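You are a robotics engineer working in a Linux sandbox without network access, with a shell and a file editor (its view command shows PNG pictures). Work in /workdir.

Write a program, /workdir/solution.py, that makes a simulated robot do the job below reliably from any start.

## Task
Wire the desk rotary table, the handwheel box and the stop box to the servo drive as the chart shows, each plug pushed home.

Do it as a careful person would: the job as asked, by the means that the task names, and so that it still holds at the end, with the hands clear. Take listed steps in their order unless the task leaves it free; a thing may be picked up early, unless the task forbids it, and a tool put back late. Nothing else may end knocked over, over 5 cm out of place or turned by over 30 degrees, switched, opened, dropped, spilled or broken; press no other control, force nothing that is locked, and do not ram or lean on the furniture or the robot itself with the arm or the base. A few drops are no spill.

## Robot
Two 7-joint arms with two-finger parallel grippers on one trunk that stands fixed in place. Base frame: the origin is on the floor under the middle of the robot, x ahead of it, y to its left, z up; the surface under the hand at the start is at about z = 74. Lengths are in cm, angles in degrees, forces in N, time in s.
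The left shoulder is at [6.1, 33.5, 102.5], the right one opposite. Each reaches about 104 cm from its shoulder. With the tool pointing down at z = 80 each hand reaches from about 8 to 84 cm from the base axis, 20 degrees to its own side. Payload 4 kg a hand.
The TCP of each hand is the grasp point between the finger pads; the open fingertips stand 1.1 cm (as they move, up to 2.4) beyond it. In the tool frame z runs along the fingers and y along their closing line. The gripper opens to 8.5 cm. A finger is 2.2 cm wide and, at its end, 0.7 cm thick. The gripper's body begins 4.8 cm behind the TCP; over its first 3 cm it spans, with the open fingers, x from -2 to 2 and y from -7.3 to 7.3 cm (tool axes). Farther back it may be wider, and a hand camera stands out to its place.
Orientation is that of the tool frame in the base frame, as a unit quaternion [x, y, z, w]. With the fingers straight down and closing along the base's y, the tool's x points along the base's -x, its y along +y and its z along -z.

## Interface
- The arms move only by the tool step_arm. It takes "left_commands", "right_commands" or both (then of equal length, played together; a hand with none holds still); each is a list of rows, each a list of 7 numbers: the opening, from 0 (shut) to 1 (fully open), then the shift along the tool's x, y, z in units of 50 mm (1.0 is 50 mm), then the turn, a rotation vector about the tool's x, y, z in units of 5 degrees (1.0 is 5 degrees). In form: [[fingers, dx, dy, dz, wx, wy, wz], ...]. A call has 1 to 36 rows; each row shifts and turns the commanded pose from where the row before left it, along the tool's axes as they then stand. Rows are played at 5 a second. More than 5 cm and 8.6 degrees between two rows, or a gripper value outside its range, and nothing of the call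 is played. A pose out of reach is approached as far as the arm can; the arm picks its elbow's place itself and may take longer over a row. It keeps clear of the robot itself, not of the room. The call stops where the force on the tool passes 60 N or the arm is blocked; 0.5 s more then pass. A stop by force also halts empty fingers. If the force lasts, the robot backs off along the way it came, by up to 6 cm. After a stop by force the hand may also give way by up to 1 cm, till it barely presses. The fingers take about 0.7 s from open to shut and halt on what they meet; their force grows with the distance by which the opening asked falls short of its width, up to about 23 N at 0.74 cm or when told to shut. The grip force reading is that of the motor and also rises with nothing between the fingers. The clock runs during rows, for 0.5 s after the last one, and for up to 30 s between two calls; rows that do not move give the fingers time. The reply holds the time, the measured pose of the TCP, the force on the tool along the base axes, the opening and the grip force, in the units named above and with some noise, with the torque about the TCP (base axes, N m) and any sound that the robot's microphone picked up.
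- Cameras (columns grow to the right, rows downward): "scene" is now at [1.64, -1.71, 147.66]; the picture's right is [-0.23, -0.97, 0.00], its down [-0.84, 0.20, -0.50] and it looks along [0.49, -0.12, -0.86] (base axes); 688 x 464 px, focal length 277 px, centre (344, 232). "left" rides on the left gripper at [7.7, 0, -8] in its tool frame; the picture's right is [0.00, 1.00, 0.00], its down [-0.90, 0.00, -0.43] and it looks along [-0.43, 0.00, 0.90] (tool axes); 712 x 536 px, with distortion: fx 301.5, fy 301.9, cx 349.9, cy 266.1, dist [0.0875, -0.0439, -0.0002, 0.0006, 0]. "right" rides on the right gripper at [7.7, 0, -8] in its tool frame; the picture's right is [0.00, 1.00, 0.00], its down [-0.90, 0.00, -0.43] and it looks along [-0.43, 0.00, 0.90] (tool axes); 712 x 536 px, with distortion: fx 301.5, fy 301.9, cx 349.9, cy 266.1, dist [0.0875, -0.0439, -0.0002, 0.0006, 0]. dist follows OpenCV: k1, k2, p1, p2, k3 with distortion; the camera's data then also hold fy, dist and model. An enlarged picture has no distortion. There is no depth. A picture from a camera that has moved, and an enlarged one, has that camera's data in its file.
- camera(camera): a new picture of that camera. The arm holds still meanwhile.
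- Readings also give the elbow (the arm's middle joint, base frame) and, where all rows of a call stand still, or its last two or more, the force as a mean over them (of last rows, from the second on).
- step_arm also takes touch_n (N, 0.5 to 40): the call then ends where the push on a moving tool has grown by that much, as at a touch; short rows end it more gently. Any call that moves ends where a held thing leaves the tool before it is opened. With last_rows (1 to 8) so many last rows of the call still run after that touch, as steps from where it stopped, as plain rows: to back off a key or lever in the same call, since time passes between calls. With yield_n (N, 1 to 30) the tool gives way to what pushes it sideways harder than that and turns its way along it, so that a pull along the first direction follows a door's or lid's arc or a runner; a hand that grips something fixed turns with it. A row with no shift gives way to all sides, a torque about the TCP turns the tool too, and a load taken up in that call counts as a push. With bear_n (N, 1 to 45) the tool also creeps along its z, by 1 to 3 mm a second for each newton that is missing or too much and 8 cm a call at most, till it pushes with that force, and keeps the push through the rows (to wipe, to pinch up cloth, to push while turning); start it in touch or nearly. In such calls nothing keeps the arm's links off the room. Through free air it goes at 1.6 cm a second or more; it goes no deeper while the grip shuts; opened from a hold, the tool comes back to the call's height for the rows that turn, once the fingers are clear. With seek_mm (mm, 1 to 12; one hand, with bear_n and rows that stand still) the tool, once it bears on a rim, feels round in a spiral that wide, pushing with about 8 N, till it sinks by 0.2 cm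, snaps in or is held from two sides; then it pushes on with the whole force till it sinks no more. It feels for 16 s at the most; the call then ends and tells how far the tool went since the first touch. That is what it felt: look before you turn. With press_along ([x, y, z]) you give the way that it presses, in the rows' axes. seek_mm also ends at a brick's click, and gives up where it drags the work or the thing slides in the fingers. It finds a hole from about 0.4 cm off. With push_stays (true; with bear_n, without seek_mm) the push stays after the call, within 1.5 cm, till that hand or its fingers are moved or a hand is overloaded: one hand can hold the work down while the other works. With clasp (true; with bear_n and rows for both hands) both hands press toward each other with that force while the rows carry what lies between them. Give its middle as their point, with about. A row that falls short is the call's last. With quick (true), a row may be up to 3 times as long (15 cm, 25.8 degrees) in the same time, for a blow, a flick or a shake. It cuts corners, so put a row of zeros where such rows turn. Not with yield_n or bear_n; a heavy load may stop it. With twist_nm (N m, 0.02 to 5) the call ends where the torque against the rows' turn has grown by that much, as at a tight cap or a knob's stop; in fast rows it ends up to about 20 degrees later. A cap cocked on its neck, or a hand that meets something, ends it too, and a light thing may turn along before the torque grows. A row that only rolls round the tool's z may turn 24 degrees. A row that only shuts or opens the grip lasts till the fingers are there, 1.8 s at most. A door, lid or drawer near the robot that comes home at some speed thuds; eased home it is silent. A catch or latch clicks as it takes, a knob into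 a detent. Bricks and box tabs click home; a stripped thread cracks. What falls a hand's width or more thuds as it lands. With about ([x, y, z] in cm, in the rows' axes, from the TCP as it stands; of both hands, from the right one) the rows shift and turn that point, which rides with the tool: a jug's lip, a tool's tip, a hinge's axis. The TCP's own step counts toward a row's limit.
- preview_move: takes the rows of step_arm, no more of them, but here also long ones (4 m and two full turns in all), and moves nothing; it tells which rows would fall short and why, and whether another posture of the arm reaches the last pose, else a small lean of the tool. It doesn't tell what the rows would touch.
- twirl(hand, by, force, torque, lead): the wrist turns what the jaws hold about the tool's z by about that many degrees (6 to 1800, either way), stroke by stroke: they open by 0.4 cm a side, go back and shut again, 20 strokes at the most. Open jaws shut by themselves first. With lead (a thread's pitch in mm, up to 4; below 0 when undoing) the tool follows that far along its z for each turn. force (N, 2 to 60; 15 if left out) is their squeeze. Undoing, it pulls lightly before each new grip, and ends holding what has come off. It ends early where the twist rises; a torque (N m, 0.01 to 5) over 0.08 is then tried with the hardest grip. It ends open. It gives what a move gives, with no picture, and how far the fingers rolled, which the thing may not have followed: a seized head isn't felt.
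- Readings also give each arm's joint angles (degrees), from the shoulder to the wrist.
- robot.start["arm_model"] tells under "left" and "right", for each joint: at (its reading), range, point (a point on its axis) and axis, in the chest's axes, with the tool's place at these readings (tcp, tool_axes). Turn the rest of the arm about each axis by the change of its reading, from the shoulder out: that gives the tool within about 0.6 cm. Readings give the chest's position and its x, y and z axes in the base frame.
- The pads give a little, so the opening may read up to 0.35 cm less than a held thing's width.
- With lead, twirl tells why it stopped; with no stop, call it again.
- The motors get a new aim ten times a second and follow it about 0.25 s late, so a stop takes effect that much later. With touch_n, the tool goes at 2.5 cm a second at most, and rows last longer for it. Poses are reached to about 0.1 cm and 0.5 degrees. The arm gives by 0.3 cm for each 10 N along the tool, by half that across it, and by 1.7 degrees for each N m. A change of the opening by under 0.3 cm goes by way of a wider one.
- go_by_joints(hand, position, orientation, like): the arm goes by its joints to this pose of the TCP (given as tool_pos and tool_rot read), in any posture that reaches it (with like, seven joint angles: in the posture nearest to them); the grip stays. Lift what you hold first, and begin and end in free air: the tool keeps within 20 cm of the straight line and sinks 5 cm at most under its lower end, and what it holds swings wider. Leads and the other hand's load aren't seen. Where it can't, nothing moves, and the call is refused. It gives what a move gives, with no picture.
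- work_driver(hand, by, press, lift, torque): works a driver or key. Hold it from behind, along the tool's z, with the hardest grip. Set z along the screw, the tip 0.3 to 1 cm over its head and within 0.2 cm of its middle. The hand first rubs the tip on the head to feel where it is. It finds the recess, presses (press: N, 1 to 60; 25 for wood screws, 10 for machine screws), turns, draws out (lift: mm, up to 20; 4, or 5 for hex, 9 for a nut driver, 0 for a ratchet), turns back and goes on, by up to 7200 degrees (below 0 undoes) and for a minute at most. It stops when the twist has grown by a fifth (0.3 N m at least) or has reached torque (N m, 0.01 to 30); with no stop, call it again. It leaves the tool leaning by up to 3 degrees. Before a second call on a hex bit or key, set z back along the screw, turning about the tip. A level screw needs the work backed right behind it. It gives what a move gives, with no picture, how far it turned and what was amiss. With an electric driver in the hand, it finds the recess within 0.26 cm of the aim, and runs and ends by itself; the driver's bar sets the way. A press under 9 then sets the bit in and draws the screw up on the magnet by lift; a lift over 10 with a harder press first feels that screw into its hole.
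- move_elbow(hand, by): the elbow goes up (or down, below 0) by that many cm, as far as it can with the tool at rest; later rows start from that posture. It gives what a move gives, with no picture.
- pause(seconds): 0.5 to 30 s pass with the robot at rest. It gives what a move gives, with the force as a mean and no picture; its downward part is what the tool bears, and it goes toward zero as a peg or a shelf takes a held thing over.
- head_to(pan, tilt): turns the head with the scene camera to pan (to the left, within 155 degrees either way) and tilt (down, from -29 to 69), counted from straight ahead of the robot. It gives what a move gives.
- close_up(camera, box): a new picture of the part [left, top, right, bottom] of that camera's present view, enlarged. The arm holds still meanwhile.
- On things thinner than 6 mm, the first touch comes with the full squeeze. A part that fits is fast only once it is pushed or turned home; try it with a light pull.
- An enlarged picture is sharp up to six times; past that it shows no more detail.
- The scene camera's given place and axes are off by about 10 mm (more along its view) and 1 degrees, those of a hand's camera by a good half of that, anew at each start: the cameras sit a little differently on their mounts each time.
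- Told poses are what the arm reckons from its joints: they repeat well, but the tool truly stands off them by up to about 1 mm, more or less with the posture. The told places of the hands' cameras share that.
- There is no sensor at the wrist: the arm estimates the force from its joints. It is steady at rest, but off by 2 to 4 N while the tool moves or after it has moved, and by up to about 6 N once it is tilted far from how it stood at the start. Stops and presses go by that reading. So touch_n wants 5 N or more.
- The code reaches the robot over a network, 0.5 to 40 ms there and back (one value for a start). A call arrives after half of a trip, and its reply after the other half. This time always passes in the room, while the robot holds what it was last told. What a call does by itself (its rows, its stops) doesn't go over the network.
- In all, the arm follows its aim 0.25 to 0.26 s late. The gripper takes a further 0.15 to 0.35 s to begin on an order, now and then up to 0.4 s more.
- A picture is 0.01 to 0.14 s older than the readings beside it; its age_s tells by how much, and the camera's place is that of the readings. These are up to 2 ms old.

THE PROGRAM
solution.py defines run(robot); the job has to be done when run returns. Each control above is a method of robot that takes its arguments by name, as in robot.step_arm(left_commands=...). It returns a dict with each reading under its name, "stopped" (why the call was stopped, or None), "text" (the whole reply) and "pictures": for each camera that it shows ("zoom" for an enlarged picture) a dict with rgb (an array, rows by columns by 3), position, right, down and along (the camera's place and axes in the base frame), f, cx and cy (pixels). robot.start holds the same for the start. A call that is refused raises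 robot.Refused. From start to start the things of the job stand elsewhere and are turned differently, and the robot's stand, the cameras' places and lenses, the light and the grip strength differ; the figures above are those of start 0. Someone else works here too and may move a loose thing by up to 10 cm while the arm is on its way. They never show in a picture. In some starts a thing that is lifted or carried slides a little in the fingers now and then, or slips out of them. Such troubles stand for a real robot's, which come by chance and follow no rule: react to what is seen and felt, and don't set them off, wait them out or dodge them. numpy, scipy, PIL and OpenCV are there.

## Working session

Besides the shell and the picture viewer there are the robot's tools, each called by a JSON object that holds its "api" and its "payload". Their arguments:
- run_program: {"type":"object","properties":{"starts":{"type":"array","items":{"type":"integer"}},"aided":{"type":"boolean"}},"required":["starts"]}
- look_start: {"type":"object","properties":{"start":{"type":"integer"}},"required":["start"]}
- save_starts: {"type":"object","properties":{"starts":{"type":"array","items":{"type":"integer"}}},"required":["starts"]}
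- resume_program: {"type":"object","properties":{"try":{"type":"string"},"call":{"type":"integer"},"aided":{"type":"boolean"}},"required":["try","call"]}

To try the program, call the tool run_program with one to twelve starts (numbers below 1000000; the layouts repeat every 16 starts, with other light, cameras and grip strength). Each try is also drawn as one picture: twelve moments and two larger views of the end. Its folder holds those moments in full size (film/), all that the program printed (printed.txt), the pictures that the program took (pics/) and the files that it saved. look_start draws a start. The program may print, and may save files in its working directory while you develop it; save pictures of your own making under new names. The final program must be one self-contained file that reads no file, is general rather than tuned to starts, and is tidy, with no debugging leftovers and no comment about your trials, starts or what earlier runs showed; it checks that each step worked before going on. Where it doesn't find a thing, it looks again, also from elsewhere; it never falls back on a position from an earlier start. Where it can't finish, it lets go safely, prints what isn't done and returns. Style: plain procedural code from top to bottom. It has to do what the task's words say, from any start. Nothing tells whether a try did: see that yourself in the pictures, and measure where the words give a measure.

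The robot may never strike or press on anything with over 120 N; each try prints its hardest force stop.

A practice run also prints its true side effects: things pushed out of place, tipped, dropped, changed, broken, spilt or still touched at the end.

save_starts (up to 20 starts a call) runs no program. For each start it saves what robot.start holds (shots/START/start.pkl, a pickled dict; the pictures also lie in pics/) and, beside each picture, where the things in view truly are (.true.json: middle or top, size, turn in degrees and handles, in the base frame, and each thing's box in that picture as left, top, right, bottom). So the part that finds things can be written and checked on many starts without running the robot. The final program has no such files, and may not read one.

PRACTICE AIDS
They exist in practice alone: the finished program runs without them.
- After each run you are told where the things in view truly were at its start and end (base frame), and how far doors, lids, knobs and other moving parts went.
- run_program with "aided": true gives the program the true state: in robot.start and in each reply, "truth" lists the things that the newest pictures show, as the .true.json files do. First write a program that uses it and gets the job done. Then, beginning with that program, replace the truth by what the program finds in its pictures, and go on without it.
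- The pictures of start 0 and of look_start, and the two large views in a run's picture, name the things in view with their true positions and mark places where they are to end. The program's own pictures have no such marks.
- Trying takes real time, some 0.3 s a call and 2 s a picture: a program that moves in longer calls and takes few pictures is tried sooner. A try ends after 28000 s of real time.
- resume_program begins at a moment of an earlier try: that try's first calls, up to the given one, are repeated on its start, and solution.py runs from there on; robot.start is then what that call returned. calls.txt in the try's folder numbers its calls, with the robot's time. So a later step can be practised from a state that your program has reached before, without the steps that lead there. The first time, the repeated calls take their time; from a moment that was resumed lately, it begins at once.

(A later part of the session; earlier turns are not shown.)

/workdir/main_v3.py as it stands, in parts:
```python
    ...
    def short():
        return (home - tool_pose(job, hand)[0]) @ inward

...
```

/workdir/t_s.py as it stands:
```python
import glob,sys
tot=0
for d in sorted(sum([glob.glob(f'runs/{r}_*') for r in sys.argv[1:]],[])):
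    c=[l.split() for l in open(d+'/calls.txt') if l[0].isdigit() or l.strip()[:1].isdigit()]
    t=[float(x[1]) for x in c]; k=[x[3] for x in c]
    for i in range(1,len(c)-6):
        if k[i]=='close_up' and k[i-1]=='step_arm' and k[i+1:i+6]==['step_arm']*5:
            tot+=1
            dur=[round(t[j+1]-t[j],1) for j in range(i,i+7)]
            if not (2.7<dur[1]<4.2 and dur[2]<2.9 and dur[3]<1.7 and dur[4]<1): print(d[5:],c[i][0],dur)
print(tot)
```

```bash
cd /workdir && cp main.py solution.py; for r in runs/051_*; do echo $r; grep -h "aimerr\|tilted\|push \|seated\|plugged False\| fit " $r/log.txt | tr '\n' ' ' | sed 's/ fit \[\S* \S* /\ndip /g; s/  */ /g; s/end-aim//g; s/aimerr//g' | cut -c1-200; echo; done
```

```text
runs/051_start3200
 
dip 0.86] 0.93  [-0.20 -0.36] tilted [0.00 -0.34 -1.15] push True  [0.16 0.21 0.34] seated [0.35 -0.69 -0.58] [[[47.70 -2.00 78.20] 90]] 
dip 0.75] 0.94  [-0.12 0.43] tilted [-0.34 -0.35 -1.95] push True  [0.15 0.19 -0.45] seated [-0.23 0.34 -0.80] [[[47.70 8.90 78.20] 89]] 
dip 0.53] 0.94  [-0.04 -0.36] tilted [0.57 0.12 -1.83] push True  [0.15 0.05 0.32] seated [0.80 -0.22 -0.69] [[[47.70 -8.00 78.20] 89]] 
dip 0.32] 0.94  [-0.35 -0.25] tilted [0.45 0.58 -1.26] push True  [0.16 0.37 0.25] seated [-0.69 0.91 -0.69] [[[47.70 15.10 78.20] 90]] 
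dip 0.79] 0.97  [0.39 0.04] tilted [-0.69 0.22 -1.49] push True  [0.17 -0.32 0.01] seated [-0.46 0.45 -1.03] [[[47.70 -20.00 78.20] 89]] 
dip 1.09] 0.93  [-0.28 -0.24] tilted [0.35 -0.45 -2.18] push True  [0.13 0.31 0.25] seated [0.46 -0.57 -0.80] [[[47.70 -30.50 78.20] 89]] 
dip -3.37] 0.97  [-0.42 0.06] tilted [0.22 0.58 -1.49] push True  [0.10 0.49 -0.18] seated [-0.35 0.45 -1.15] [[[47.70 -14.00 78.10] 93]] 
dip -0.12] 0.95  [-0.35 -0.18] tilted [0.46 0.23 -1.37] push True  [0.15 0.39 0.19] seated [0.00 -0.11 -1.26] [[[47.70 -40.70 78.20] 89]] 

runs/051_start40035
 
dip 0.48] 0.91  [-0.40 0.10] push True  [0.30 0.39 -0.25] seated [0.93 -0.67 -1.95] [[[52.70 13.00 78.20] 91]] 
dip 1.71] 0.94  [0.36 0.10] tilted [-0.12 0.34 -2.18] push True  [0.35 -0.33 -0.16] seated [-0.00 0.23 -1.60] [[[52.70 23.90 78.20] 91]] 
dip -2.72] 0.93  [0.28 0.22] tilted [0.69 -0.11 -1.26] push True  [0.07 -0.37 -0.31] seated [0.92 -0.45 -0.92] [[[52.70 7.00 78.10] 93]] 
dip -0.29] 0.92  [-0.08 -0.44] tilted [0.68 0.24 -1.95] push True  [0.23 0.10 0.42] seated [-0.23 -0.12 -1.37] [[[52.70 30.10 78.20] 91]] 
dip 0.78] 0.97  [-0.39 -0.14] tilted [0.68 0.58 -1.49] push True  [0.21 0.44 0.18] seated [-0.57 -0.01 -1.37] [[[52.70 -5.00 78.20] 90]] 
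dip 1.25] 0.92  [0.22 -0.32] tilted [1.14 0.70 -1.71] push True  [0.07 -0.26 0.30] seated [0.35 -0.57 -1.15] [[[52.70 -15.50 78.20] 91]] 
dip -2.11] 0.97  [-0.14 -0.38] tilted [0.23 0.23 -1.72] push True  [0.07 0.14 0.36] seated [-0.46 0.45 -1.15] [[[52.70 1.00 78.10] 93]] 
dip -1.44] 0.94  [-0.05 -0.29] tilted [0.80 0.13 -1.95] push True  [0.16 0.01 0.24] seated [0.35 -0.57 -1.38] [[[52.70 -25.70 78.20] 91]] 

runs/051_start536007
 
dip -0.53] 0.93  [0.34 -0.19] tilted [0.58 -1.26 -0.81] push True  [0.04 -0.36 0.08] seated [0.58 -1.26 -1.04] [[[47.70 18.00 78.10] 93]] 
dip 1.43] 0.89  [0.32 0.18] tilted [-0.35 0.22 -1.60] push True  [0.14 -0.30 -0.18] seated [-0.46 0.45 -1.03] [[[47.70 28.90 78.20] 89]] 
dip -3.06] 0.98  [-0.40 -0.08] tilted [0.92 -0.11 -1.15] push True  [0.06 0.38 -0.01] seated [0.12 -0.69 -1.15] [[[47.70 12.00 78.10] 92]] 
dip -0.31] 0.93  [0.21 -0.21] tilted [0.23 0.12 -1.60] push True  [0.13 -0.17 0.19] seated [-0.34 0.11 -1.26] [[[47.70 35.10 78.20] 90]] 
dip 2.15] 0.90  [0.42 0.07] tilted [-0.24 0.57 -1.83] push True  [0.05 -0.37 0.05] seated [-0.69 0.22 -0.92] [[[47.70 0.00 78.30] 89]] 
dip 1.06] 0.91  [-0.04 -0.43] tilted [0.35 -0.34 -1.49] push True  [0.13 0.04 0.43] seated [0.12 -1.03 -0.69] [[[47.70 -10.50 78.20] 90]] 
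dip -1.27] 0.98  [-0.24 0.24] tilted [0.01 -0.34 -2.18] push True  [0.08 0.22 -0.20] seated [-0.58 0.46 -0.58] [[[47.70 6.00 78.20] 89]] 
dip -2.99] 0.97  [0.41 0.08] tilted [-0.00 0.11 -1.95] push True  [0.06 -0.42 -0.09] seated [0.12 -0.57 -1.15] [[[47.70 -20.70 78.20] 91]] 
```

```bash
cd /workdir && cmp main.py solution.py && awk 'length>120' solution.py | wc -l
python3 -c "print([s%16 for s in (96000,168001,232002,296003,360004,424005,488006,552007,616008,680009,744010,808011,872012,936013,992014,56015)])"
```

```text
0
[0, 1, 2, 3, 4, 5, 6, 7, 8, 9, 10, 11, 12, 13, 14, 15]
```

{"api": "run_program", "payload": {"starts": [96000,168001,232002,296003,360004,424005,488006,552007]}}

```text
start 96000: the program ran to its end; ended at 449 s after 288 calls; force stops 0; side effects: none; picture: runs/052_start96000/film.png
truly, at the start (base frame, cm): orange lead middle [43.0, -11.6, 74.3]; orange plug middle [46.2, 10.4, 74.7], turned -9.0 degrees; orange plug middle [41.6, -33.7, 74.7], turned 1.0 degrees; green lead middle [40.3, -1.5, 74.3]; green plug middle [45.2, 20.2, 74.7], turned -13.0 degrees; green plug middle [35.7, -23.2, 74.7], turned -13.0 degrees; blue lead middle [39.1, -18.7, 74.3]; blue plug middle [39.8, 3.5, 74.7], turned 77.0 degrees; blue plug middle [38.9, -40.9, 74.7], turned 2.0 degrees; yellow lead middle [27.9, -21.8, 74.3]; yellow plug middle [29.9, 0.4, 74.7], turned -5.0 degrees; yellow plug middle [26.1, -43.9, 74.7], turned -5.0 degrees; wiring chart middle [70.5, -7.4, 91.4], turned -80.0 degrees
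truly, at the end (base frame, cm): orange lead middle [37.1, 3.5, 76.6]; orange plug middle [47.7, 15.1, 78.2], turned 1.0 degrees; orange plug middle [47.7, -8.0, 78.2], turned -64.0 degrees; green lead middle [36.1, 3.3, 76.1]; green plug middle [47.7, 8.9, 78.2], turned 108.0 degrees; green plug middle [47.7, -2.0, 78.2], turned 82.0 degrees; blue lead middle [36.1, -25.1, 76.1]; blue plug middle [47.7, -20.0, 78.2], turned -122.0 degrees; blue plug middle [47.7, -30.5, 78.2], turned 117.0 degrees; yellow lead middle [37.8, -27.3, 76.8]; yellow plug middle [47.7, -14.0, 78.2], turned -5.0 degrees; yellow plug middle [47.7, -40.7, 78.2], turned 39.0 degrees; magnet rotor middle [31.5, 50.0, 76.1], turned -90.0 degrees; motor stator middle [42.5, 71.0, 77.6], turned -90.0 degrees; new disc middle [39.5, -76.0, 76.2], turned -90.0 degrees; disc carrier middle [39.5, -76.0, 75.1], turned -90.0 degrees
All plugs are home.

start 168001: the program ran to its end; ended at 399 s after 263 calls; force stops 0; side effects: none; picture: runs/052_start168001/film.png
truly, at the start (base frame, cm): orange lead middle [60.0, 14.1, 74.3]; orange plug middle [61.8, 36.2, 74.7], turned -5.0 degrees; orange plug middle [58.6, -8.1, 74.7], turned -5.0 degrees; green lead middle [53.0, 14.3, 74.3]; green plug middle [53.5, 36.5, 74.7], turned -2.0 degrees; green plug middle [53.7, -7.9, 74.7], turned 4.0 degrees; blue lead middle [49.3, -11.0, 74.3]; blue plug middle [46.3, 11.0, 74.7], turned 8.0 degrees; blue plug middle [52.6, -32.9, 74.7], turned 8.0 degrees; yellow lead middle [50.2, 1.7, 74.3]; yellow plug middle [48.4, 23.8, 74.7], turned 3.0 degrees; yellow plug middle [52.5, -20.5, 74.7], turned 5.0 degrees; wiring chart middle [83.5, -0.6, 91.4], turned -90.0 degrees
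truly, at the end (base frame, cm): orange lead middle [52.1, 18.5, 76.6]; orange plug middle [62.7, 30.1, 78.2], turned -87.0 degrees; orange plug middle [62.7, 7.0, 78.2], turned 84.0 degrees; green lead middle [51.0, 18.3, 76.0]; green plug middle [62.7, 23.9, 78.1], turned -162.0 degrees; green plug middle [62.7, 13.0, 78.2], turned 87.0 degrees; blue lead middle [51.0, -10.1, 76.1]; blue plug middle [62.7, -5.0, 78.2], turned 173.0 degrees; blue plug middle [62.7, -15.5, 78.1], turned 15.0 degrees; yellow lead middle [53.0, -12.4, 76.0]; yellow plug middle [62.7, 1.0, 78.2], turned 100.0 degrees; yellow plug middle [62.7, -25.7, 78.2], turned 15.0 degrees; magnet rotor middle [46.5, 65.0, 76.1], turned -90.0 degrees; cracked disc middle [44.5, -69.0, 74.8], turned -90.0 degrees; new disc middle [54.5, -61.0, 76.2], turned -90.0 degrees; disc carrier middle [54.5, -61.0, 75.1], turned -90.0 degrees
All plugs are home.

start 232002: the program ran to its end; ended at 401 s after 263 calls; force stops 0; side effects: none; picture: runs/052_start232002/film.png
truly, at the start (base frame, cm): orange lead middle [48.3, -10.9, 74.4]; orange plug middle [46.8, 11.2, 74.8], turned 96.0 degrees; orange plug middle [49.0, -33.1, 74.7], turned 2.0 degrees; green lead middle [47.2, 0.4, 74.3]; green plug middle [49.2, 22.5, 74.7], turned -5.0 degrees; green plug middle [45.4, -21.7, 74.7], turned -6.0 degrees; blue lead middle [37.4, -12.4, 74.3]; blue plug middle [38.2, 9.7, 74.7], turned -2.0 degrees; blue plug middle [37.0, -34.6, 74.7], turned -2.0 degrees; yellow lead middle [30.0, -16.2, 74.3]; yellow plug middle [29.1, 6.0, 74.7], turned 2.0 degrees; yellow plug middle [31.2, -38.4, 74.7], turned 2.0 degrees; wiring chart middle [73.6, 1.5, 91.4], turned -85.0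 degrees
truly, at the end (base frame, cm): orange lead middle [42.1, 8.5, 76.5]; orange plug middle [52.7, 20.1, 78.2], turned 178.0 degrees; orange plug middle [52.7, -3.0, 78.2], turned 39.0 degrees; green lead middle [41.1, 8.3, 76.0]; green plug middle [52.7, 13.9, 78.2], turned -95.0 degrees; green plug middle [52.7, 3.0, 78.2], turned 81.0 degrees; blue lead middle [41.0, -20.1, 76.1]; blue plug middle [52.7, -15.0, 78.2], turned 124.0 degrees; blue plug middle [52.7, -25.5, 78.2], turned 13.0 degrees; yellow lead middle [43.0, -22.3, 76.0]; yellow plug middle [52.7, -9.0, 78.2], turned 134.0 degrees; yellow plug middle [52.7, -35.7, 78.2], turned -51.0 degrees; magnet rotor middle [36.5, 55.0, 76.1], turned -90.0 degrees; new disc middle [44.5, -71.0, 76.2], turned -90.0 degrees; disc carrier middle [44.5, -71.0, 75.1], turned -90.0 degrees; cracked disc middle [34.5, -79.0, 74.8], turned -90.0 degrees
All plugs are home.

start 296003: the program ran to its end; ended at 441 s after 287 calls; force stops 0; side effects: none; picture: runs/052_start296003/film.png
truly, at the start (base frame, cm): orange lead middle [44.7, -1.4, 74.6]; orange plug middle [47.5, 20.6, 74.7], turned 4.0 degrees; orange plug middle [41.5, -23.3, 74.7], turned -6.0 degrees; green lead middle [47.4, 6.5, 74.3]; green plug middle [50.5, 28.3, 74.7], turned -6.0 degrees; green plug middle [45.4, -15.5, 74.7], turned -4.0 degrees; blue lead middle [44.2, 5.6, 74.4]; blue plug middle [38.3, 27.0, 74.7], turned 15.0 degrees; blue plug middle [50.2, -15.7, 74.7], turned 14.0 degrees; yellow lead middle [29.9, -5.8, 74.3]; yellow plug middle [30.5, 16.4, 74.7], turned -2.0 degrees; yellow plug middle [29.5, -27.9, 74.7], turned -2.0 degrees; wiring chart middle [76.1, -4.1, 91.4], turned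 -88.0 degrees
truly, at the end (base frame, cm): orange lead middle [42.1, 18.5, 76.5]; orange plug middle [52.7, 30.1, 78.2], turned -95.0 degrees; orange plug middle [52.7, 7.0, 78.2], turned -162.0 degrees; green lead middle [41.0, 18.3, 76.0]; green plug middle [52.7, 23.9, 78.1], turned -166.0 degrees; green plug middle [52.7, 13.0, 78.2], turned -67.0 degrees; blue lead middle [41.1, -10.1, 76.0]; blue plug middle [52.7, -5.0, 78.2], turned 174.0 degrees; blue plug middle [52.7, -15.5, 78.2], turned 61.0 degrees; yellow lead middle [42.8, -12.3, 76.7]; yellow plug middle [52.7, 1.0, 78.1], turned 178.0 degrees; yellow plug middle [52.7, -25.7, 78.2], turned -18.0 degrees; magnet rotor middle [36.5, 65.0, 76.1], turned -90.0 degrees; cracked disc middle [34.5, -69.0, 74.8], turned -90.0 degrees; new disc middle [44.5, -61.0, 76.2], turned -90.0 degrees; disc carrier middle [44.5, -61.0, 75.1], turned -90.0 degrees
All plugs are home.

start 360004: the program ran to its end; ended at 432 s after 285 calls; force stops 0; side effects: none; picture: runs/052_start360004/film.png
truly, at the start (base frame, cm): orange lead middle [52.8, -8.7, 74.3]; orange plug middle [54.1, 13.2, 74.7], turned 10.0 degrees; orange plug middle [49.1, -30.5, 74.7], turned -10.0 degrees; green lead middle [51.3, 8.3, 74.3]; green plug middle [54.3, 30.3, 74.7], turned -6.0 degrees; green plug middle [46.2, -13.2, 74.7], turned -21.0 degrees; blue lead middle [42.6, -3.4, 74.3]; blue plug middle [41.4, 18.8, 74.7], turned 3.0 degrees; blue plug middle [44.1, -25.5, 74.7], turned 3.0 degrees; yellow lead middle [33.4, -6.5, 74.3]; yellow plug middle [33.3, 15.7, 74.7], turned 0.0 degrees; yellow plug middle [33.7, -28.7, 74.7], turned 0.0 degrees; wiring chart middle [80.4, -13.9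, 91.4], turned -98.0 degrees
truly, at the end (base frame, cm): orange lead middle [47.1, 8.5, 76.5]; orange plug middle [57.7, 20.1, 78.2], turned -179.0 degrees; orange plug middle [57.7, -3.0, 78.2], turned 21.0 degrees; green lead middle [46.0, 8.3, 76.0]; green plug middle [57.7, 13.9, 78.2], turned 148.0 degrees; green plug middle [57.7, 3.0, 78.2], turned 68.0 degrees; blue lead middle [46.0, -20.2, 76.0]; blue plug middle [57.7, -15.0, 78.2], turned 95.0 degrees; blue plug middle [57.7, -25.5, 78.2], turned -15.0 degrees; yellow lead middle [47.8, -22.3, 76.7]; yellow plug middle [57.7, -9.0, 78.2], turned 92.0 degrees; yellow plug middle [57.7, -35.7, 78.2], turned -93.0 degrees; magnet rotor middle [41.5, 55.0, 76.1], turned -90.0 degrees; cracked disc middle [39.5, -79.0, 74.8], turned -90.0 degrees; new disc middle [49.5, -71.0, 76.2], turned -90.0 degrees; disc carrier middle [49.5, -71.0, 75.1], turned -90.0 degrees
All plugs are home.

start 424005: the program ran to its end; ended at 385 s after 253 calls; force stops 0; side effects: none; picture: runs/052_start424005/film.png
truly, at the start (base frame, cm): orange lead middle [60.9, 5.1, 74.3]; orange plug middle [60.6, 27.3, 74.7], turned 1.0 degrees; orange plug middle [61.4, -17.1, 74.7], turned 1.0 degrees; green lead middle [52.9, 6.9, 74.3]; green plug middle [49.9, 28.7, 74.7], turned 10.0 degrees; green plug middle [57.0, -14.9, 74.7], turned 11.0 degrees; blue lead middle [46.7, -16.2, 74.3]; blue plug middle [46.5, 6.0, 74.7], turned 1.0 degrees; blue plug middle [47.2, -38.4, 74.7], turned 1.0 degrees; yellow lead middle [50.4, -2.7, 74.3]; yellow plug middle [48.0, 19.2, 74.7], turned 0.0 degrees; yellow plug middle [55.4, -24.2, 74.7], turned 11.0 degrees
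truly, at the end (base frame, cm): orange lead middle [52.1, 8.4, 76.5]; orange plug middle [62.7, 20.1, 78.2], turned -180.0 degrees; orange plug middle [62.7, -3.0, 78.2], turned -89.0 degrees; green lead middle [51.0, 8.6, 76.0]; green plug middle [62.7, 13.9, 78.2], turned -51.0 degrees; green plug middle [62.7, 3.0, 78.2], turned -143.0 degrees; blue lead middle [51.0, -20.2, 76.1]; blue plug middle [62.7, -15.0, 78.2], turned 91.0 degrees; blue plug middle [62.7, -25.5, 78.2], turned 50.0 degrees; yellow lead middle [52.8, -22.3, 76.7]; yellow plug middle [62.7, -9.0, 78.2], turned 99.0 degrees; yellow plug middle [62.7, -35.7, 78.2], turned 10.0 degrees; magnet rotor middle [46.5, 55.0, 76.1], turned -90.0 degrees; cracked disc middle [44.5, -79.0, 74.8], turned -90.0 degrees; new disc middle [54.5, -71.0, 76.2], turned -90.0 degrees; disc carrier middle [54.5, -71.0, 75.1], turned -90.0 degrees
All plugs are home.

start 488006: the program ran to its end; ended at 404 s after 262 calls; force stops 0; side effects: none; picture: runs/052_start488006/film.png
truly, at the start (base frame, cm): orange lead middle [43.4, -15.7, 74.3]; orange plug middle [44.5, 6.5, 74.7], turned -3.0 degrees; orange plug middle [42.5, -37.9, 74.7], turned -3.0 degrees; green lead middle [36.3, -5.5, 74.3]; green plug middle [32.9, 16.4, 74.7], turned 9.0 degrees; green plug middle [39.9, -27.2, 74.7], turned 7.0 degrees; blue lead middle [33.7, -13.3, 74.4]; blue plug middle [35.7, 8.5, 74.7], turned 7.0 degrees; blue plug middle [35.1, -34.9, 74.7], turned 17.0 degrees; yellow lead middle [26.9, -24.4, 74.3]; yellow plug middle [29.7, -2.4, 74.7], turned -8.0 degrees; yellow plug middle [24.3, -46.4, 74.7], turned -8.0 degrees; wiring chart middle [74.2, -7.7, 91.4], turned -93.0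 degrees
truly, at the end (base frame, cm): orange lead middle [37.1, 3.5, 76.6]; orange plug middle [47.7, 15.1, 78.2], turned 88.0 degrees; orange plug middle [47.7, -8.0, 78.2], turned 39.0 degrees; green lead middle [36.1, 3.3, 76.1]; green plug middle [47.7, 8.9, 78.2], turned 156.0 degrees; green plug middle [47.7, -2.0, 78.2], turned 83.0 degrees; blue lead middle [36.1, -25.1, 76.1]; blue plug middle [47.7, -20.0, 78.2], turned -129.0 degrees; blue plug middle [47.7, -30.5, 78.2], turned 117.0 degrees; yellow lead middle [37.8, -27.3, 76.7]; yellow plug middle [47.7, -14.0, 78.2], turned 110.0 degrees; yellow plug middle [47.7, -40.7, 78.2], turned -32.0 degrees; magnet rotor middle [31.5, 50.0, 76.1], turned -90.0 degrees; motor stator middle [42.5, 71.0, 77.6], turned -90.0 degrees; new disc middle [39.5, -76.0, 76.2], turned -90.0 degrees; disc carrier middle [39.5, -76.0, 75.1], turned -90.0 degrees
All plugs are home.

start 552007: the program ran to its end; ended at 400 s after 263 calls; force stops 0; side effects: none; picture: runs/052_start552007/film.png
truly, at the start (base frame, cm): orange lead middle [44.6, 20.8, 74.3]; orange plug middle [46.7, 42.8, 74.7], turned -5.0 degrees; orange plug middle [42.8, -1.3, 74.7], turned -5.0 degrees; green lead middle [38.6, 21.4, 74.3]; green plug middle [41.7, 43.4, 74.7], turned -8.0 degrees; green plug middle [35.8, -0.6, 74.7], turned -8.0 degrees; blue lead middle [44.9, 4.2, 74.3]; blue plug middle [43.1, 26.2, 74.8], turned 94.0 degrees; blue plug middle [45.4, -18.0, 74.7], turned 1.0 degrees; yellow lead middle [30.4, -2.0, 74.3]; yellow plug middle [25.1, 19.6, 74.7], turned 14.0 degrees; yellow plug middle [36.0, -23.5, 74.7], turned 14.0 degrees; wiring chart middle [73.3, 9.4, 91.4], turned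 -95.0 degrees
truly, at the end (base frame, cm): orange lead middle [37.1, 23.5, 76.5]; orange plug middle [47.7, 35.1, 78.2], turned 112.0 degrees; orange plug middle [47.7, 12.0, 78.2], turned -75.0 degrees; green lead middle [36.1, 23.3, 76.0]; green plug middle [47.7, 28.9, 78.2], turned 166.0 degrees; green plug middle [47.7, 18.0, 78.2], turned -92.0 degrees; blue lead middle [36.0, -5.1, 76.0]; blue plug middle [47.7, 0.0, 78.2], turned 143.0 degrees; blue plug middle [47.7, -10.5, 78.2], turned 64.0 degrees; yellow lead middle [37.8, -7.3, 76.7]; yellow plug middle [47.7, 6.0, 78.2], turned -79.0 degrees; yellow plug middle [47.7, -20.7, 78.2], turned 26.0 degrees; cracked disc middle [29.5, -64.0, 74.8], turned -90.0 degrees; new disc middle [39.5, -56.0, 76.2], turned -90.0 degrees; magnet rotor middle [31.5, 70.0, 76.1], turned -90.0 degrees; disc carrier middle [39.5, -56.0, 75.1], turned -90.0 degrees
All plugs are home.
```

{"api": "run_program", "payload": {"starts": [616008,680009,744010,808011,872012,936013,992014,56015]}}

```text
start 616008: the program ran to its end; ended at 477 s after 302 calls; force stops 0; side effects: none; picture: runs/053_start616008/film.png
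truly, at the start (base frame, cm): orange lead middle [51.8, -4.3, 74.3]; orange plug middle [51.8, 17.9, 74.7], turned 0.0 degrees; orange plug middle [52.1, -26.5, 74.7], turned 0.0 degrees; green lead middle [40.6, 3.4, 74.6]; green plug middle [46.4, 24.4, 74.7], turned -12.0 degrees; green plug middle [40.0, -18.1, 74.7], turned 16.0 degrees; blue lead middle [44.0, -7.1, 74.3]; blue plug middle [42.1, 14.6, 74.7], turned 104.0 degrees; blue plug middle [42.0, -29.2, 74.7], turned -9.0 degrees; yellow lead middle [37.4, -11.8, 74.3]; yellow plug middle [40.2, 10.3, 74.7], turned -44.0 degrees; yellow plug middle [34.8, -33.8, 74.7], turned -8.0 degrees; new disc middle [49.5, -71.0, 76.2], turned -90.0 degrees; disc carrier middle [49.5, -71.0, 75.1], turned -90.0 degrees
truly, at the end (base frame, cm): orange lead middle [47.1, 8.4, 76.5]; orange plug middle [57.7, 20.1, 78.2], turned 137.0 degrees; orange plug middle [57.7, -3.0, 78.2], turned 64.0 degrees; green lead middle [46.0, 8.4, 76.0]; green plug middle [57.7, 13.9, 78.2], turned 178.0 degrees; green plug middle [57.7, 3.0, 78.2], turned 74.0 degrees; blue lead middle [46.0, -20.1, 76.1]; blue plug middle [57.7, -15.0, 78.2], turned 100.0 degrees; blue plug middle [57.7, -25.5, 78.2], turned 21.0 degrees; yellow lead middle [48.0, -22.4, 76.0]; yellow plug middle [57.7, -9.0, 78.2], turned 142.0 degrees; yellow plug middle [57.7, -35.7, 78.2], turned 38.0 degrees; magnet rotor middle [41.5, 55.0, 76.1], turned -90.0 degrees; cracked disc middle [39.5, -79.0, 74.8], turned -90.0 degrees; new disc middle [49.5, -71.0, 76.2], turned -90.0 degrees; disc carrier middle [49.5, -71.0, 75.1], turned -90.0 degrees
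All plugs are home.

start 680009: the program ran to its end; ended at 406 s after 262 calls; force stops 0; side effects: none; picture: runs/053_start680009/film.png
truly, at the start (base frame, cm): orange lead middle [49.0, 4.6, 74.3]; orange plug middle [48.0, 26.7, 74.7], turned -1.0 degrees; orange plug middle [50.1, -17.5, 74.7], turned -1.0 degrees; green lead middle [45.6, -4.1, 74.5]; green plug middle [50.6, 17.5, 74.7], turned -9.0 degrees; green plug middle [40.5, -25.7, 74.7], turned 165.0 degrees; blue lead middle [34.6, 3.0, 74.3]; blue plug middle [32.9, 25.1, 74.7], turned 4.0 degrees; blue plug middle [36.6, -19.1, 74.7], turned 5.0 degrees; yellow lead middle [40.2, -16.0, 74.3]; yellow plug middle [36.4, 5.8, 74.7], turned 4.0 degrees; yellow plug middle [45.6, -37.5, 74.7], turned 13.0 degrees; wiring chart middle [76.9, 8.9, 91.4], turned -92.0 degrees
truly, at the end (base frame, cm): orange lead middle [42.2, 13.4, 76.3]; orange plug middle [52.7, 25.1, 78.2], turned -90.0 degrees; orange plug middle [52.7, 2.0, 78.2], turned -89.0 degrees; green lead middle [41.2, 13.1, 75.9]; green plug middle [52.7, 18.9, 78.2], turned -90.0 degrees; green plug middle [52.7, 8.0, 78.2], turned -89.0 degrees; blue lead middle [41.0, -15.1, 76.1]; blue plug middle [52.7, -10.0, 78.2], turned 173.0 degrees; blue plug middle [52.7, -20.5, 78.2], turned -45.0 degrees; yellow lead middle [43.0, -17.3, 76.1]; yellow plug middle [52.7, -4.0, 78.2], turned 59.0 degrees; yellow plug middle [52.7, -30.7, 78.2], turned 12.0 degrees; magnet rotor middle [36.5, 60.0, 76.1], turned -90.0 degrees; new disc middle [44.5, -66.0, 76.2], turned -90.0 degrees; cracked disc middle [34.5, -74.0, 74.8], turned -90.0 degrees; disc carrier middle [44.5, -66.0, 75.1], turned -90.0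 degrees
All plugs are home.

start 744010: the program ran to its end; ended at 448 s after 292 calls; force stops 0; side effects: none; picture: runs/053_start744010/film.png
truly, at the start (base frame, cm): orange lead middle [45.7, 3.7, 74.3]; orange plug middle [46.6, 25.8, 74.8], turned 85.0 degrees; orange plug middle [44.8, -18.5, 74.7], turned -3.0 degrees; green lead middle [47.8, 22.6, 74.3]; green plug middle [54.5, 43.8, 74.7], turned -19.0 degrees; green plug middle [41.2, 1.3, 74.7], turned -19.0 degrees; blue lead middle [35.7, 13.9, 74.3]; blue plug middle [33.5, 35.9, 74.7], turned 6.0 degrees; blue plug middle [38.2, -8.2, 74.7], turned 6.0 degrees; yellow lead middle [31.4, -3.6, 74.3]; yellow plug middle [32.3, 18.5, 74.7], turned -3.0 degrees; yellow plug middle [30.7, -25.8, 74.7], turned -3.0 degrees; wiring chart middle [75.2, 19.2, 91.4], turned -83.0 degrees
truly, at the end (base frame, cm): orange lead middle [42.1, 23.5, 76.4]; orange plug middle [52.7, 35.1, 78.2], turned -144.0 degrees; orange plug middle [52.7, 12.0, 78.2], turned 44.0 degrees; green lead middle [41.1, 23.4, 75.9]; green plug middle [52.7, 28.9, 78.2], turned -94.0 degrees; green plug middle [52.7, 18.0, 78.2], turned 39.0 degrees; blue lead middle [41.1, -5.1, 76.0]; blue plug middle [52.7, 0.0, 78.2], turned -118.0 degrees; blue plug middle [52.7, -10.5, 78.2], turned -27.0 degrees; yellow lead middle [42.8, -7.3, 76.6]; yellow plug middle [52.7, 6.0, 78.2], turned -166.0 degrees; yellow plug middle [52.7, -20.7, 78.2], turned -44.0 degrees; cracked disc middle [34.5, -64.0, 74.8], turned -90.0 degrees; magnet rotor middle [36.5, 70.0, 76.1], turned -90.0 degrees; new disc middle [44.5, -56.0, 76.2], turned -90.0 degrees; disc carrier middle [44.5, -56.0, 75.1],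 turned -90.0 degrees
All plugs are home.

start 808011: the program ran to its end; ended at 593 s after 405 calls; force stops 0; side effects: none; picture: runs/053_start808011/film.png
truly, at the start (base frame, cm): orange lead middle [43.3, -15.7, 74.3]; orange plug middle [43.1, 6.4, 74.8], turned 89.0 degrees; orange plug middle [44.5, -37.7, 74.7], turned 1.0 degrees; green lead middle [38.6, 10.4, 74.5]; green plug middle [33.6, 31.6, 74.7], turned 16.0 degrees; green plug middle [47.5, -9.6, 74.8], turned 114.0 degrees; blue lead middle [44.5, -2.3, 74.4]; blue plug middle [44.8, 19.7, 74.7], turned 1.0 degrees; blue plug middle [46.1, -24.3, 74.7], turned 7.0 degrees; yellow lead middle [28.1, -7.9, 74.3]; yellow plug middle [30.9, 14.1, 74.7], turned -8.0 degrees; yellow plug middle [25.4, -30.0, 74.7], turned -8.0 degrees; wiring chart middle [69.2, -6.3, 91.4], turned -92.0 degrees
truly, at the end (base frame, cm): orange lead middle [37.2, 8.3, 76.1]; orange plug middle [47.7, 20.0, 78.1], turned -169.0 degrees; orange plug middle [47.7, -3.0, 78.2], turned 76.0 degrees; green lead middle [36.1, 8.0, 76.0]; green plug middle [47.7, 13.9, 78.2], turned -159.0 degrees; green plug middle [47.7, 3.0, 78.2], turned 22.0 degrees; blue lead middle [36.0, -20.2, 75.9]; blue plug middle [47.7, -15.0, 78.1], turned 156.0 degrees; blue plug middle [47.7, -25.5, 78.2], turned -21.0 degrees; yellow lead middle [37.8, -22.2, 76.6]; yellow plug middle [47.7, -9.0, 78.1], turned -158.0 degrees; yellow plug middle [47.7, -35.7, 78.1], turned 2.0 degrees; magnet rotor middle [31.5, 55.0, 76.1], turned -90.0 degrees; new disc middle [39.5, -71.0, 76.2], turned -90.0 degrees; disc carrier middle [39.5, -71.0, 75.1], turned -90.0 degrees; motor stator middle [42.5,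 76.0, 77.6], turned -90.0 degrees
All plugs are home.

start 872012: the program ran to its end; ended at 422 s after 266 calls; force stops 0; side effects: none; picture: runs/053_start872012/film.png
truly, at the start (base frame, cm): orange lead middle [49.7, -6.5, 74.3]; orange plug middle [50.0, 15.7, 74.7], turned -1.0 degrees; orange plug middle [49.8, -28.7, 74.7], turned -1.0 degrees; green lead middle [45.7, 3.4, 74.3]; green plug middle [46.1, 25.6, 74.7], turned -1.0 degrees; green plug middle [45.6, -18.8, 74.7], turned -1.0 degrees; blue lead middle [39.4, -23.1, 74.3]; blue plug middle [38.5, -1.0, 74.7], turned 2.0 degrees; blue plug middle [40.7, -45.3, 74.7], turned 2.0 degrees; yellow lead middle [31.7, -4.0, 74.3]; yellow plug middle [33.4, 18.1, 74.7], turned -5.0 degrees; yellow plug middle [30.2, -26.1, 74.7], turned -5.0 degrees
truly, at the end (base frame, cm): orange lead middle [42.4, 3.2, 75.8]; orange plug middle [52.7, 15.1, 78.2], turned -91.0 degrees; orange plug middle [52.7, -8.0, 78.2], turned -90.0 degrees; green lead middle [41.0, 3.4, 76.2]; green plug middle [52.7, 8.9, 78.2], turned -19.0 degrees; green plug middle [52.7, -2.0, 78.2], turned 28.0 degrees; blue lead middle [41.0, -25.1, 76.1]; blue plug middle [52.7, -20.0, 78.2], turned 92.0 degrees; blue plug middle [52.7, -30.5, 78.2], turned 110.0 degrees; yellow lead middle [42.8, -27.3, 76.8]; yellow plug middle [52.7, -14.0, 78.2], turned 130.0 degrees; yellow plug middle [52.7, -40.7, 78.2], turned -109.0 degrees; magnet rotor middle [36.5, 50.0, 76.1], turned -90.0 degrees; motor stator middle [47.5, 71.0, 77.6], turned -90.0 degrees; new disc middle [44.5, -76.0, 76.2], turned -90.0 degrees; disc carrier middle [44.5, -76.0, 75.1], turned -90.0 degrees
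All plugs are home.

start 936013: the program ran to its end; ended at 459 s after 288 calls; force stops 0; side effects: none; picture: runs/053_start936013/film.png
truly, at the start (base frame, cm): orange lead middle [40.7, -12.1, 74.6]; orange plug middle [43.1, 9.9, 74.7], turned -4.0 degrees; orange plug middle [40.6, -34.3, 74.7], turned -176.0 degrees; green lead middle [38.3, -6.5, 74.4]; green plug middle [36.9, 14.8, 74.7], turned -13.0 degrees; green plug middle [46.1, -27.0, 74.7], turned -161.0 degrees; blue lead middle [29.6, -20.8, 74.3]; blue plug middle [30.0, 1.4, 74.7], turned -1.0 degrees; blue plug middle [29.5, -43.0, 74.7], turned -1.0 degrees; yellow lead middle [25.4, -20.1, 74.3]; yellow plug middle [26.9, 2.0, 74.7], turned -4.0 degrees; yellow plug middle [24.2, -42.3, 74.7], turned -4.0 degrees; wiring chart middle [70.4, -18.0, 91.4], turned -94.0 degrees
truly, at the end (base frame, cm): orange lead middle [37.1, 3.5, 76.4]; orange plug middle [47.7, 15.1, 78.2], turned -149.0 degrees; orange plug middle [47.7, -8.0, 78.2], turned -30.0 degrees; green lead middle [36.1, 3.4, 75.9]; green plug middle [47.7, 8.9, 78.2], turned -90.0 degrees; green plug middle [47.7, -2.0, 78.2], turned -90.0 degrees; blue lead middle [36.0, -25.1, 76.0]; blue plug middle [47.7, -20.0, 78.2], turned -153.0 degrees; blue plug middle [47.7, -30.5, 78.1], turned 4.0 degrees; yellow lead middle [37.8, -27.3, 76.7]; yellow plug middle [47.7, -14.0, 78.2], turned 29.0 degrees; yellow plug middle [47.7, -40.7, 78.2], turned 66.0 degrees; magnet rotor middle [31.5, 50.0, 76.1], turned -90.0 degrees; motor stator middle [42.5, 71.0, 77.6], turned -90.0 degrees; new disc middle [39.5, -76.0, 76.2], turned -90.0 degrees; disc carrier middle [39.5, -76.0, 75.1],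 turned -90.0 degrees
All plugs are home.

start 992014: the program ran to its end; ended at 449 s after 287 calls; force stops 0; side effects: none; picture: runs/053_start992014/film.png
truly, at the start (base frame, cm): orange lead middle [59.6, 3.2, 74.3]; orange plug middle [59.6, 25.4, 74.7], turned 0.0 degrees; orange plug middle [59.9, -19.0, 74.7], turned 0.0 degrees; green lead middle [50.1, 9.8, 74.3]; green plug middle [50.0, 32.0, 74.7], turned 0.0 degrees; green plug middle [50.5, -12.4, 74.7], turned 0.0 degrees; blue lead middle [47.7, -5.8, 74.3]; blue plug middle [45.4, 16.2, 74.7], turned 6.0 degrees; blue plug middle [50.3, -27.9, 74.7], turned 6.0 degrees; yellow lead middle [55.7, 12.4, 74.3]; yellow plug middle [55.6, 34.6, 74.7], turned 0.0 degrees; yellow plug middle [56.0, -9.8, 74.7], turned 0.0 degrees; wiring chart middle [88.4, 16.4, 91.4], turned -96.0 degrees
truly, at the end (base frame, cm): orange lead middle [52.1, 18.5, 76.5]; orange plug middle [62.7, 30.1, 78.2], turned 160.0 degrees; orange plug middle [62.7, 7.0, 78.2], turned 88.0 degrees; green lead middle [51.0, 18.4, 76.0]; green plug middle [62.7, 23.9, 78.1], turned -165.0 degrees; green plug middle [62.7, 13.0, 78.2], turned 89.0 degrees; blue lead middle [51.0, -10.1, 76.0]; blue plug middle [62.7, -5.0, 78.1], turned 175.0 degrees; blue plug middle [62.7, -15.5, 78.1], turned -18.0 degrees; yellow lead middle [53.0, -12.3, 76.0]; yellow plug middle [62.7, 1.0, 78.2], turned 162.0 degrees; yellow plug middle [62.7, -25.7, 78.1], turned 3.0 degrees; magnet rotor middle [46.5, 65.0, 76.1], turned -90.0 degrees; cracked disc middle [44.5, -69.0, 74.8], turned -90.0 degrees; new disc middle [54.5, -61.0, 76.2], turned -90.0 degrees; disc carrier middle [54.5, -61.0, 75.1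], turned -90.0 degrees
All plugs are home.

start 56015: the program ran to its end; ended at 473 s after 289 calls; force stops 0; side effects: none; picture: runs/053_start56015/film.png
truly, at the start (base frame, cm): orange lead middle [59.1, 3.0, 74.3]; orange plug middle [57.4, 25.2, 74.7], turned 4.0 degrees; orange plug middle [61.1, -19.1, 74.7], turned 4.0 degrees; green lead middle [53.4, 10.9, 74.3]; green plug middle [49.8, 32.8, 74.7], turned 9.0 degrees; green plug middle [57.4, -11.0, 74.7], turned 9.0 degrees; blue lead middle [46.3, -5.4, 74.3]; blue plug middle [42.4, 16.5, 74.7], turned 12.0 degrees; blue plug middle [48.3, -27.5, 74.7], turned 1.0 degrees; yellow lead middle [47.9, 6.9, 74.3]; yellow plug middle [44.6, 28.8, 74.7], turned 8.0 degrees; yellow plug middle [50.9, -14.9, 74.7], turned 0.0 degrees
truly, at the end (base frame, cm): orange lead middle [52.1, 23.5, 76.6]; orange plug middle [62.7, 35.1, 78.2], turned 83.0 degrees; orange plug middle [62.7, 12.0, 78.2], turned 88.0 degrees; green lead middle [51.0, 23.4, 76.1]; green plug middle [62.7, 28.9, 78.2], turned -68.0 degrees; green plug middle [62.7, 18.0, 78.2], turned 89.0 degrees; blue lead middle [51.0, -5.2, 76.1]; blue plug middle [62.7, 0.0, 78.2], turned -106.0 degrees; blue plug middle [62.7, -10.5, 78.2], turned 13.0 degrees; yellow lead middle [53.0, -7.4, 76.0]; yellow plug middle [62.7, 6.0, 78.2], turned 94.0 degrees; yellow plug middle [62.7, -20.7, 78.1], turned 5.0 degrees; cracked disc middle [44.5, -64.0, 74.8], turned -90.0 degrees; magnet rotor middle [46.5, 70.0, 76.1], turned -90.0 degrees; new disc middle [54.5, -56.0, 76.2], turned -90.0 degrees; disc carrier middle [54.5, -56.0, 75.1], turned -90.0 degrees
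All plugs are home.
```

View /workdir/runs/053_start808011/film.png

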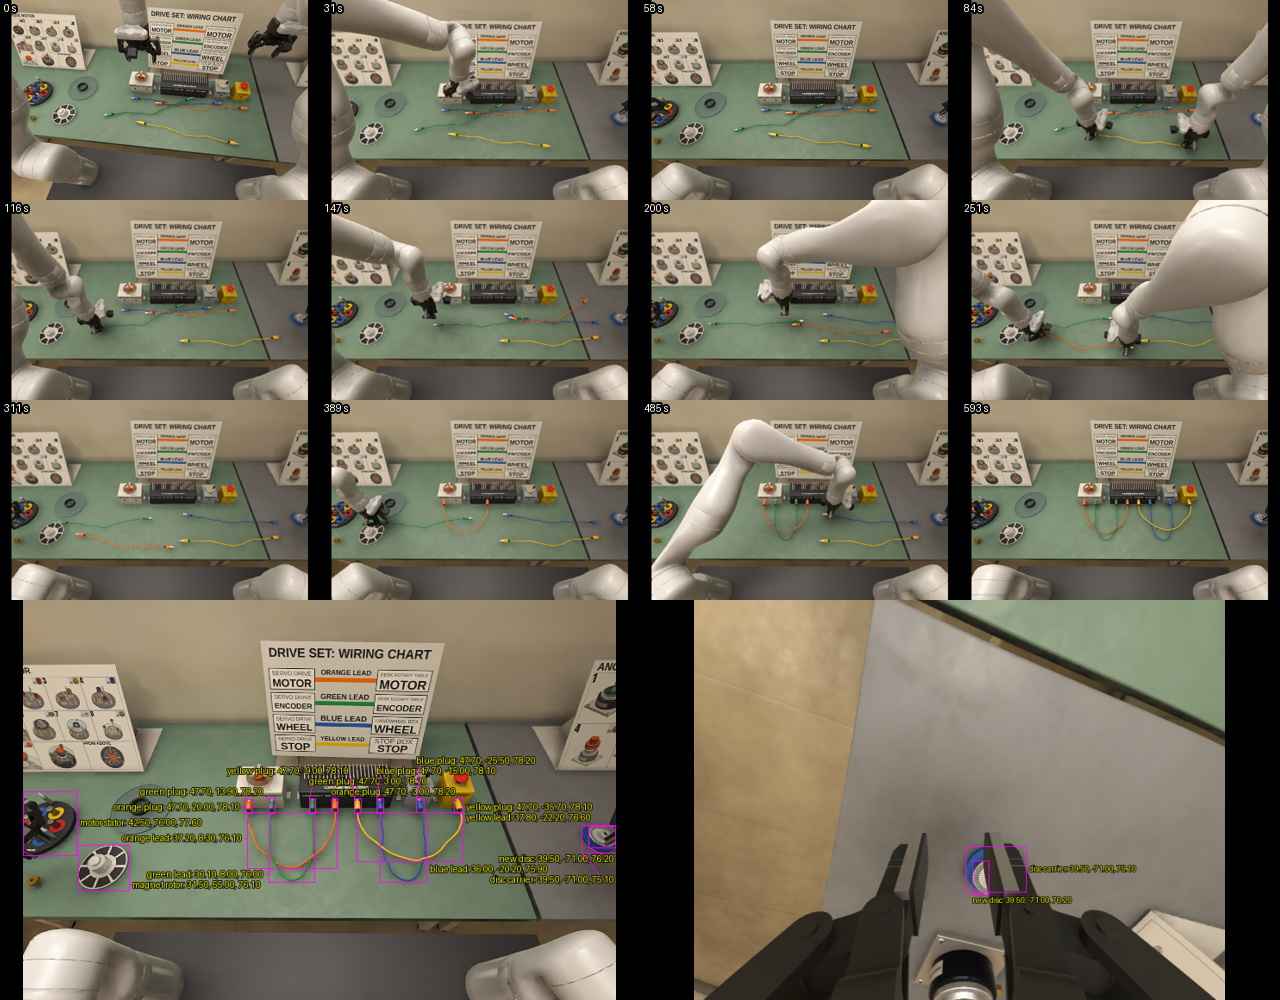

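```bash
cd /workdir; for s in 053_start808011 040_start880011 053_start616008 037_start600008; do echo $s; awk '{printf "%s", ($4=="step_arm")?".":(($4=="camera")?"C":(($4=="close_up")?"z":"g"))}' runs/$s/calls.txt | cut -c30-; echo; done; python3 t_s.py 052 053; cmp main.py solution.py && echo same
```

```text
053_start808011
Czzzz.C.C.....C.C.........zz.C.C........zz.C.C........zz.C.C........zz.C.C.zz.C.C........zz.C.C........zz.C.C.....C.C.........zz.C.C.....C.C....zz.zz.C.C...zz.zz.C.C...zz.zz.C.C.....C.C......z.......z.......zz.zz.C.C...zz.zz.C.C...zz.zz.C.C........zz.C.C.....C.C......z.......z.......zz.zz.C.C.....C.C......z.........z.......zz.zz.C.C.....C.C......z........z.......zz.zzzzzzzz

040_start880011
zz.C.C.....C.C.........zz.C.C........zz.C.C.....zz.C.C........zz.C.C........zz.C.C.....C.C......z.......z.......zz.zz.C.C.........g.zz.C.C........zz.C.C........zz.C.C.....C.C.........zz.C.C.....C.C......z.......z.......zz.zz.C.C.....C.C......z.......z.......zz.zz.C.C.....C.C......z.......z.......zz.zzzzzzzz

053_start616008
Czzzz.C.C.....C.C.........zz.C.C........zz.C.C.....C.C.........zz.C.C.....C.C.........zz.C.C.....C.C.........zz.C.C.....C.C......z.......z.......zz.zz.C.C.....C.C......z.......z.......zz.zz.C.C.....C.C......z.......z.......zz.zz.C.C.....C.C......z.......z.......zz.zzzzzzzz

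037_start600008
zz.C.C.....C.C.........zz.C.C.....C.C.........zz.C.C.....C.C.........zz.C.C.....C.C.........zz.C.C.....C.C......z.......z.......zz.zz.C.C.....C.C......z.......z.......zz.zz.C.C.....C.C......z.......z.......zz.zz.C.C.....C.C......z.......z.......zz.zzzzzzzz

052_start168001 205 [1.2, 2.6, 2.3, 1.9, 1.3, 0.8, 4.2]
052_start232002 197 [1.3, 1.9, 2.0, 2.0, 1.3, 0.7, 4.6]
052_start296003 221 [1.3, 2.6, 2.3, 1.4, 0.7, 4.8, 2.4]
052_start296003 260 [1.3, 3.0, 2.1, 2.0, 1.4, 0.8, 4.5]
052_start360004 189 [1.3, 3.3, 2.2, 1.7, 0.7, 3.3, 1.5]
052_start424005 188 [1.2, 2.9, 2.2, 1.8, 0.8, 4.8, 2.1]
052_start552007 127 [1.2, 2.2, 2.3, 1.7, 1.3, 0.7, 3.5]
052_start552007 245 [1.3, 3.0, 2.1, 1.3, 1.5, 3.0, 1.5]
053_start56015 270 [1.3, 3.0, 2.1, 2.0, 1.3, 0.7, 3.4]
053_start808011 298 [1.3, 3.0, 2.2, 1.8, 0.7, 4.1, 2.1]
053_start808011 337 [1.4, 1.9, 2.2, 2.1, 2.3, 1.3, 0.8]
053_start808011 378 [1.3, 3.1, 2.5, 2.2, 1.3, 0.7, 4.2]
053_start872012 122 [1.2, 2.9, 2.2, 1.3, 1.5, 4.4, 2.1]
053_start872012 130 [1.3, 2.9, 2.3, 2.1, 1.3, 1.4, 4.3]
053_start872012 240 [1.3, 3.0, 2.3, 1.3, 1.5, 5.3, 0.9]
053_start992014 150 [2.0, 2.4, 2.1, 1.7, 2.3, 1.4, 0.7]
128
same
```

```bash
cd /workdir && cmp main.py solution.py && cmp main_v12.py solution.py && wc -l solution.py && grep -nE "open\(|imread|imwrite|pickle|truth|np\.load|np\.save|import " solution.py; grep -niE "trial|start [0-9]|earlier run|debug|TODO" solution.py; python3 -m pyflakes solution.py 2>&1 | head; cat runs/053_start808011/printed.txt; sed -n 170,205p runs/053_start808011/calls.txt | cut -c1-220
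```

```text
1445 solution.py
13:import itertools
14:from types import SimpleNamespace
16:import cv2
17:import numpy as np
18:from scipy import ndimage
19:from scipy.optimize import least_squares, linear_sum_assignment, minimize
20:from scipy.spatial.transform import Rotation
741:        values = minimize(lambda trial: -cover(trial)[0], values, method="Nelder-Mead",
python3.13: No module named pyflakes
All plugs are home.
170 277.3 s step_arm
171 279.1 s step_arm
172 280.4 s step_arm
173 285.5 s step_arm
174 285.5 s close_up
175 285.6 s close_up
176 287.1 s step_arm
177 287.1 s close_up
178 287.1 s close_up
179 289.8 s step_arm
180 289.8 s camera
181 293.0 s step_arm
182 293.0 s camera
183 294.8 s step_arm
184 296.6 s step_arm
185 298.3 s step_arm
186 298.3 s close_up
187 298.4 s close_up
188 299.2 s step_arm
189 299.2 s close_up
190 299.2 s close_up
191 302.0 s step_arm
192 302.0 s camera
193 305.4 s step_arm
194 305.4 s camera
195 307.2 s step_arm
196 309.0 s step_arm
197 310.7 s step_arm
198 310.7 s close_up
199 310.8 s close_up
200 311.6 s step_arm
201 311.6 s close_up
202 311.6 s close_up
203 316.9 s step_arm
204 316.9 s camera
205 321.1 s step_arm
```

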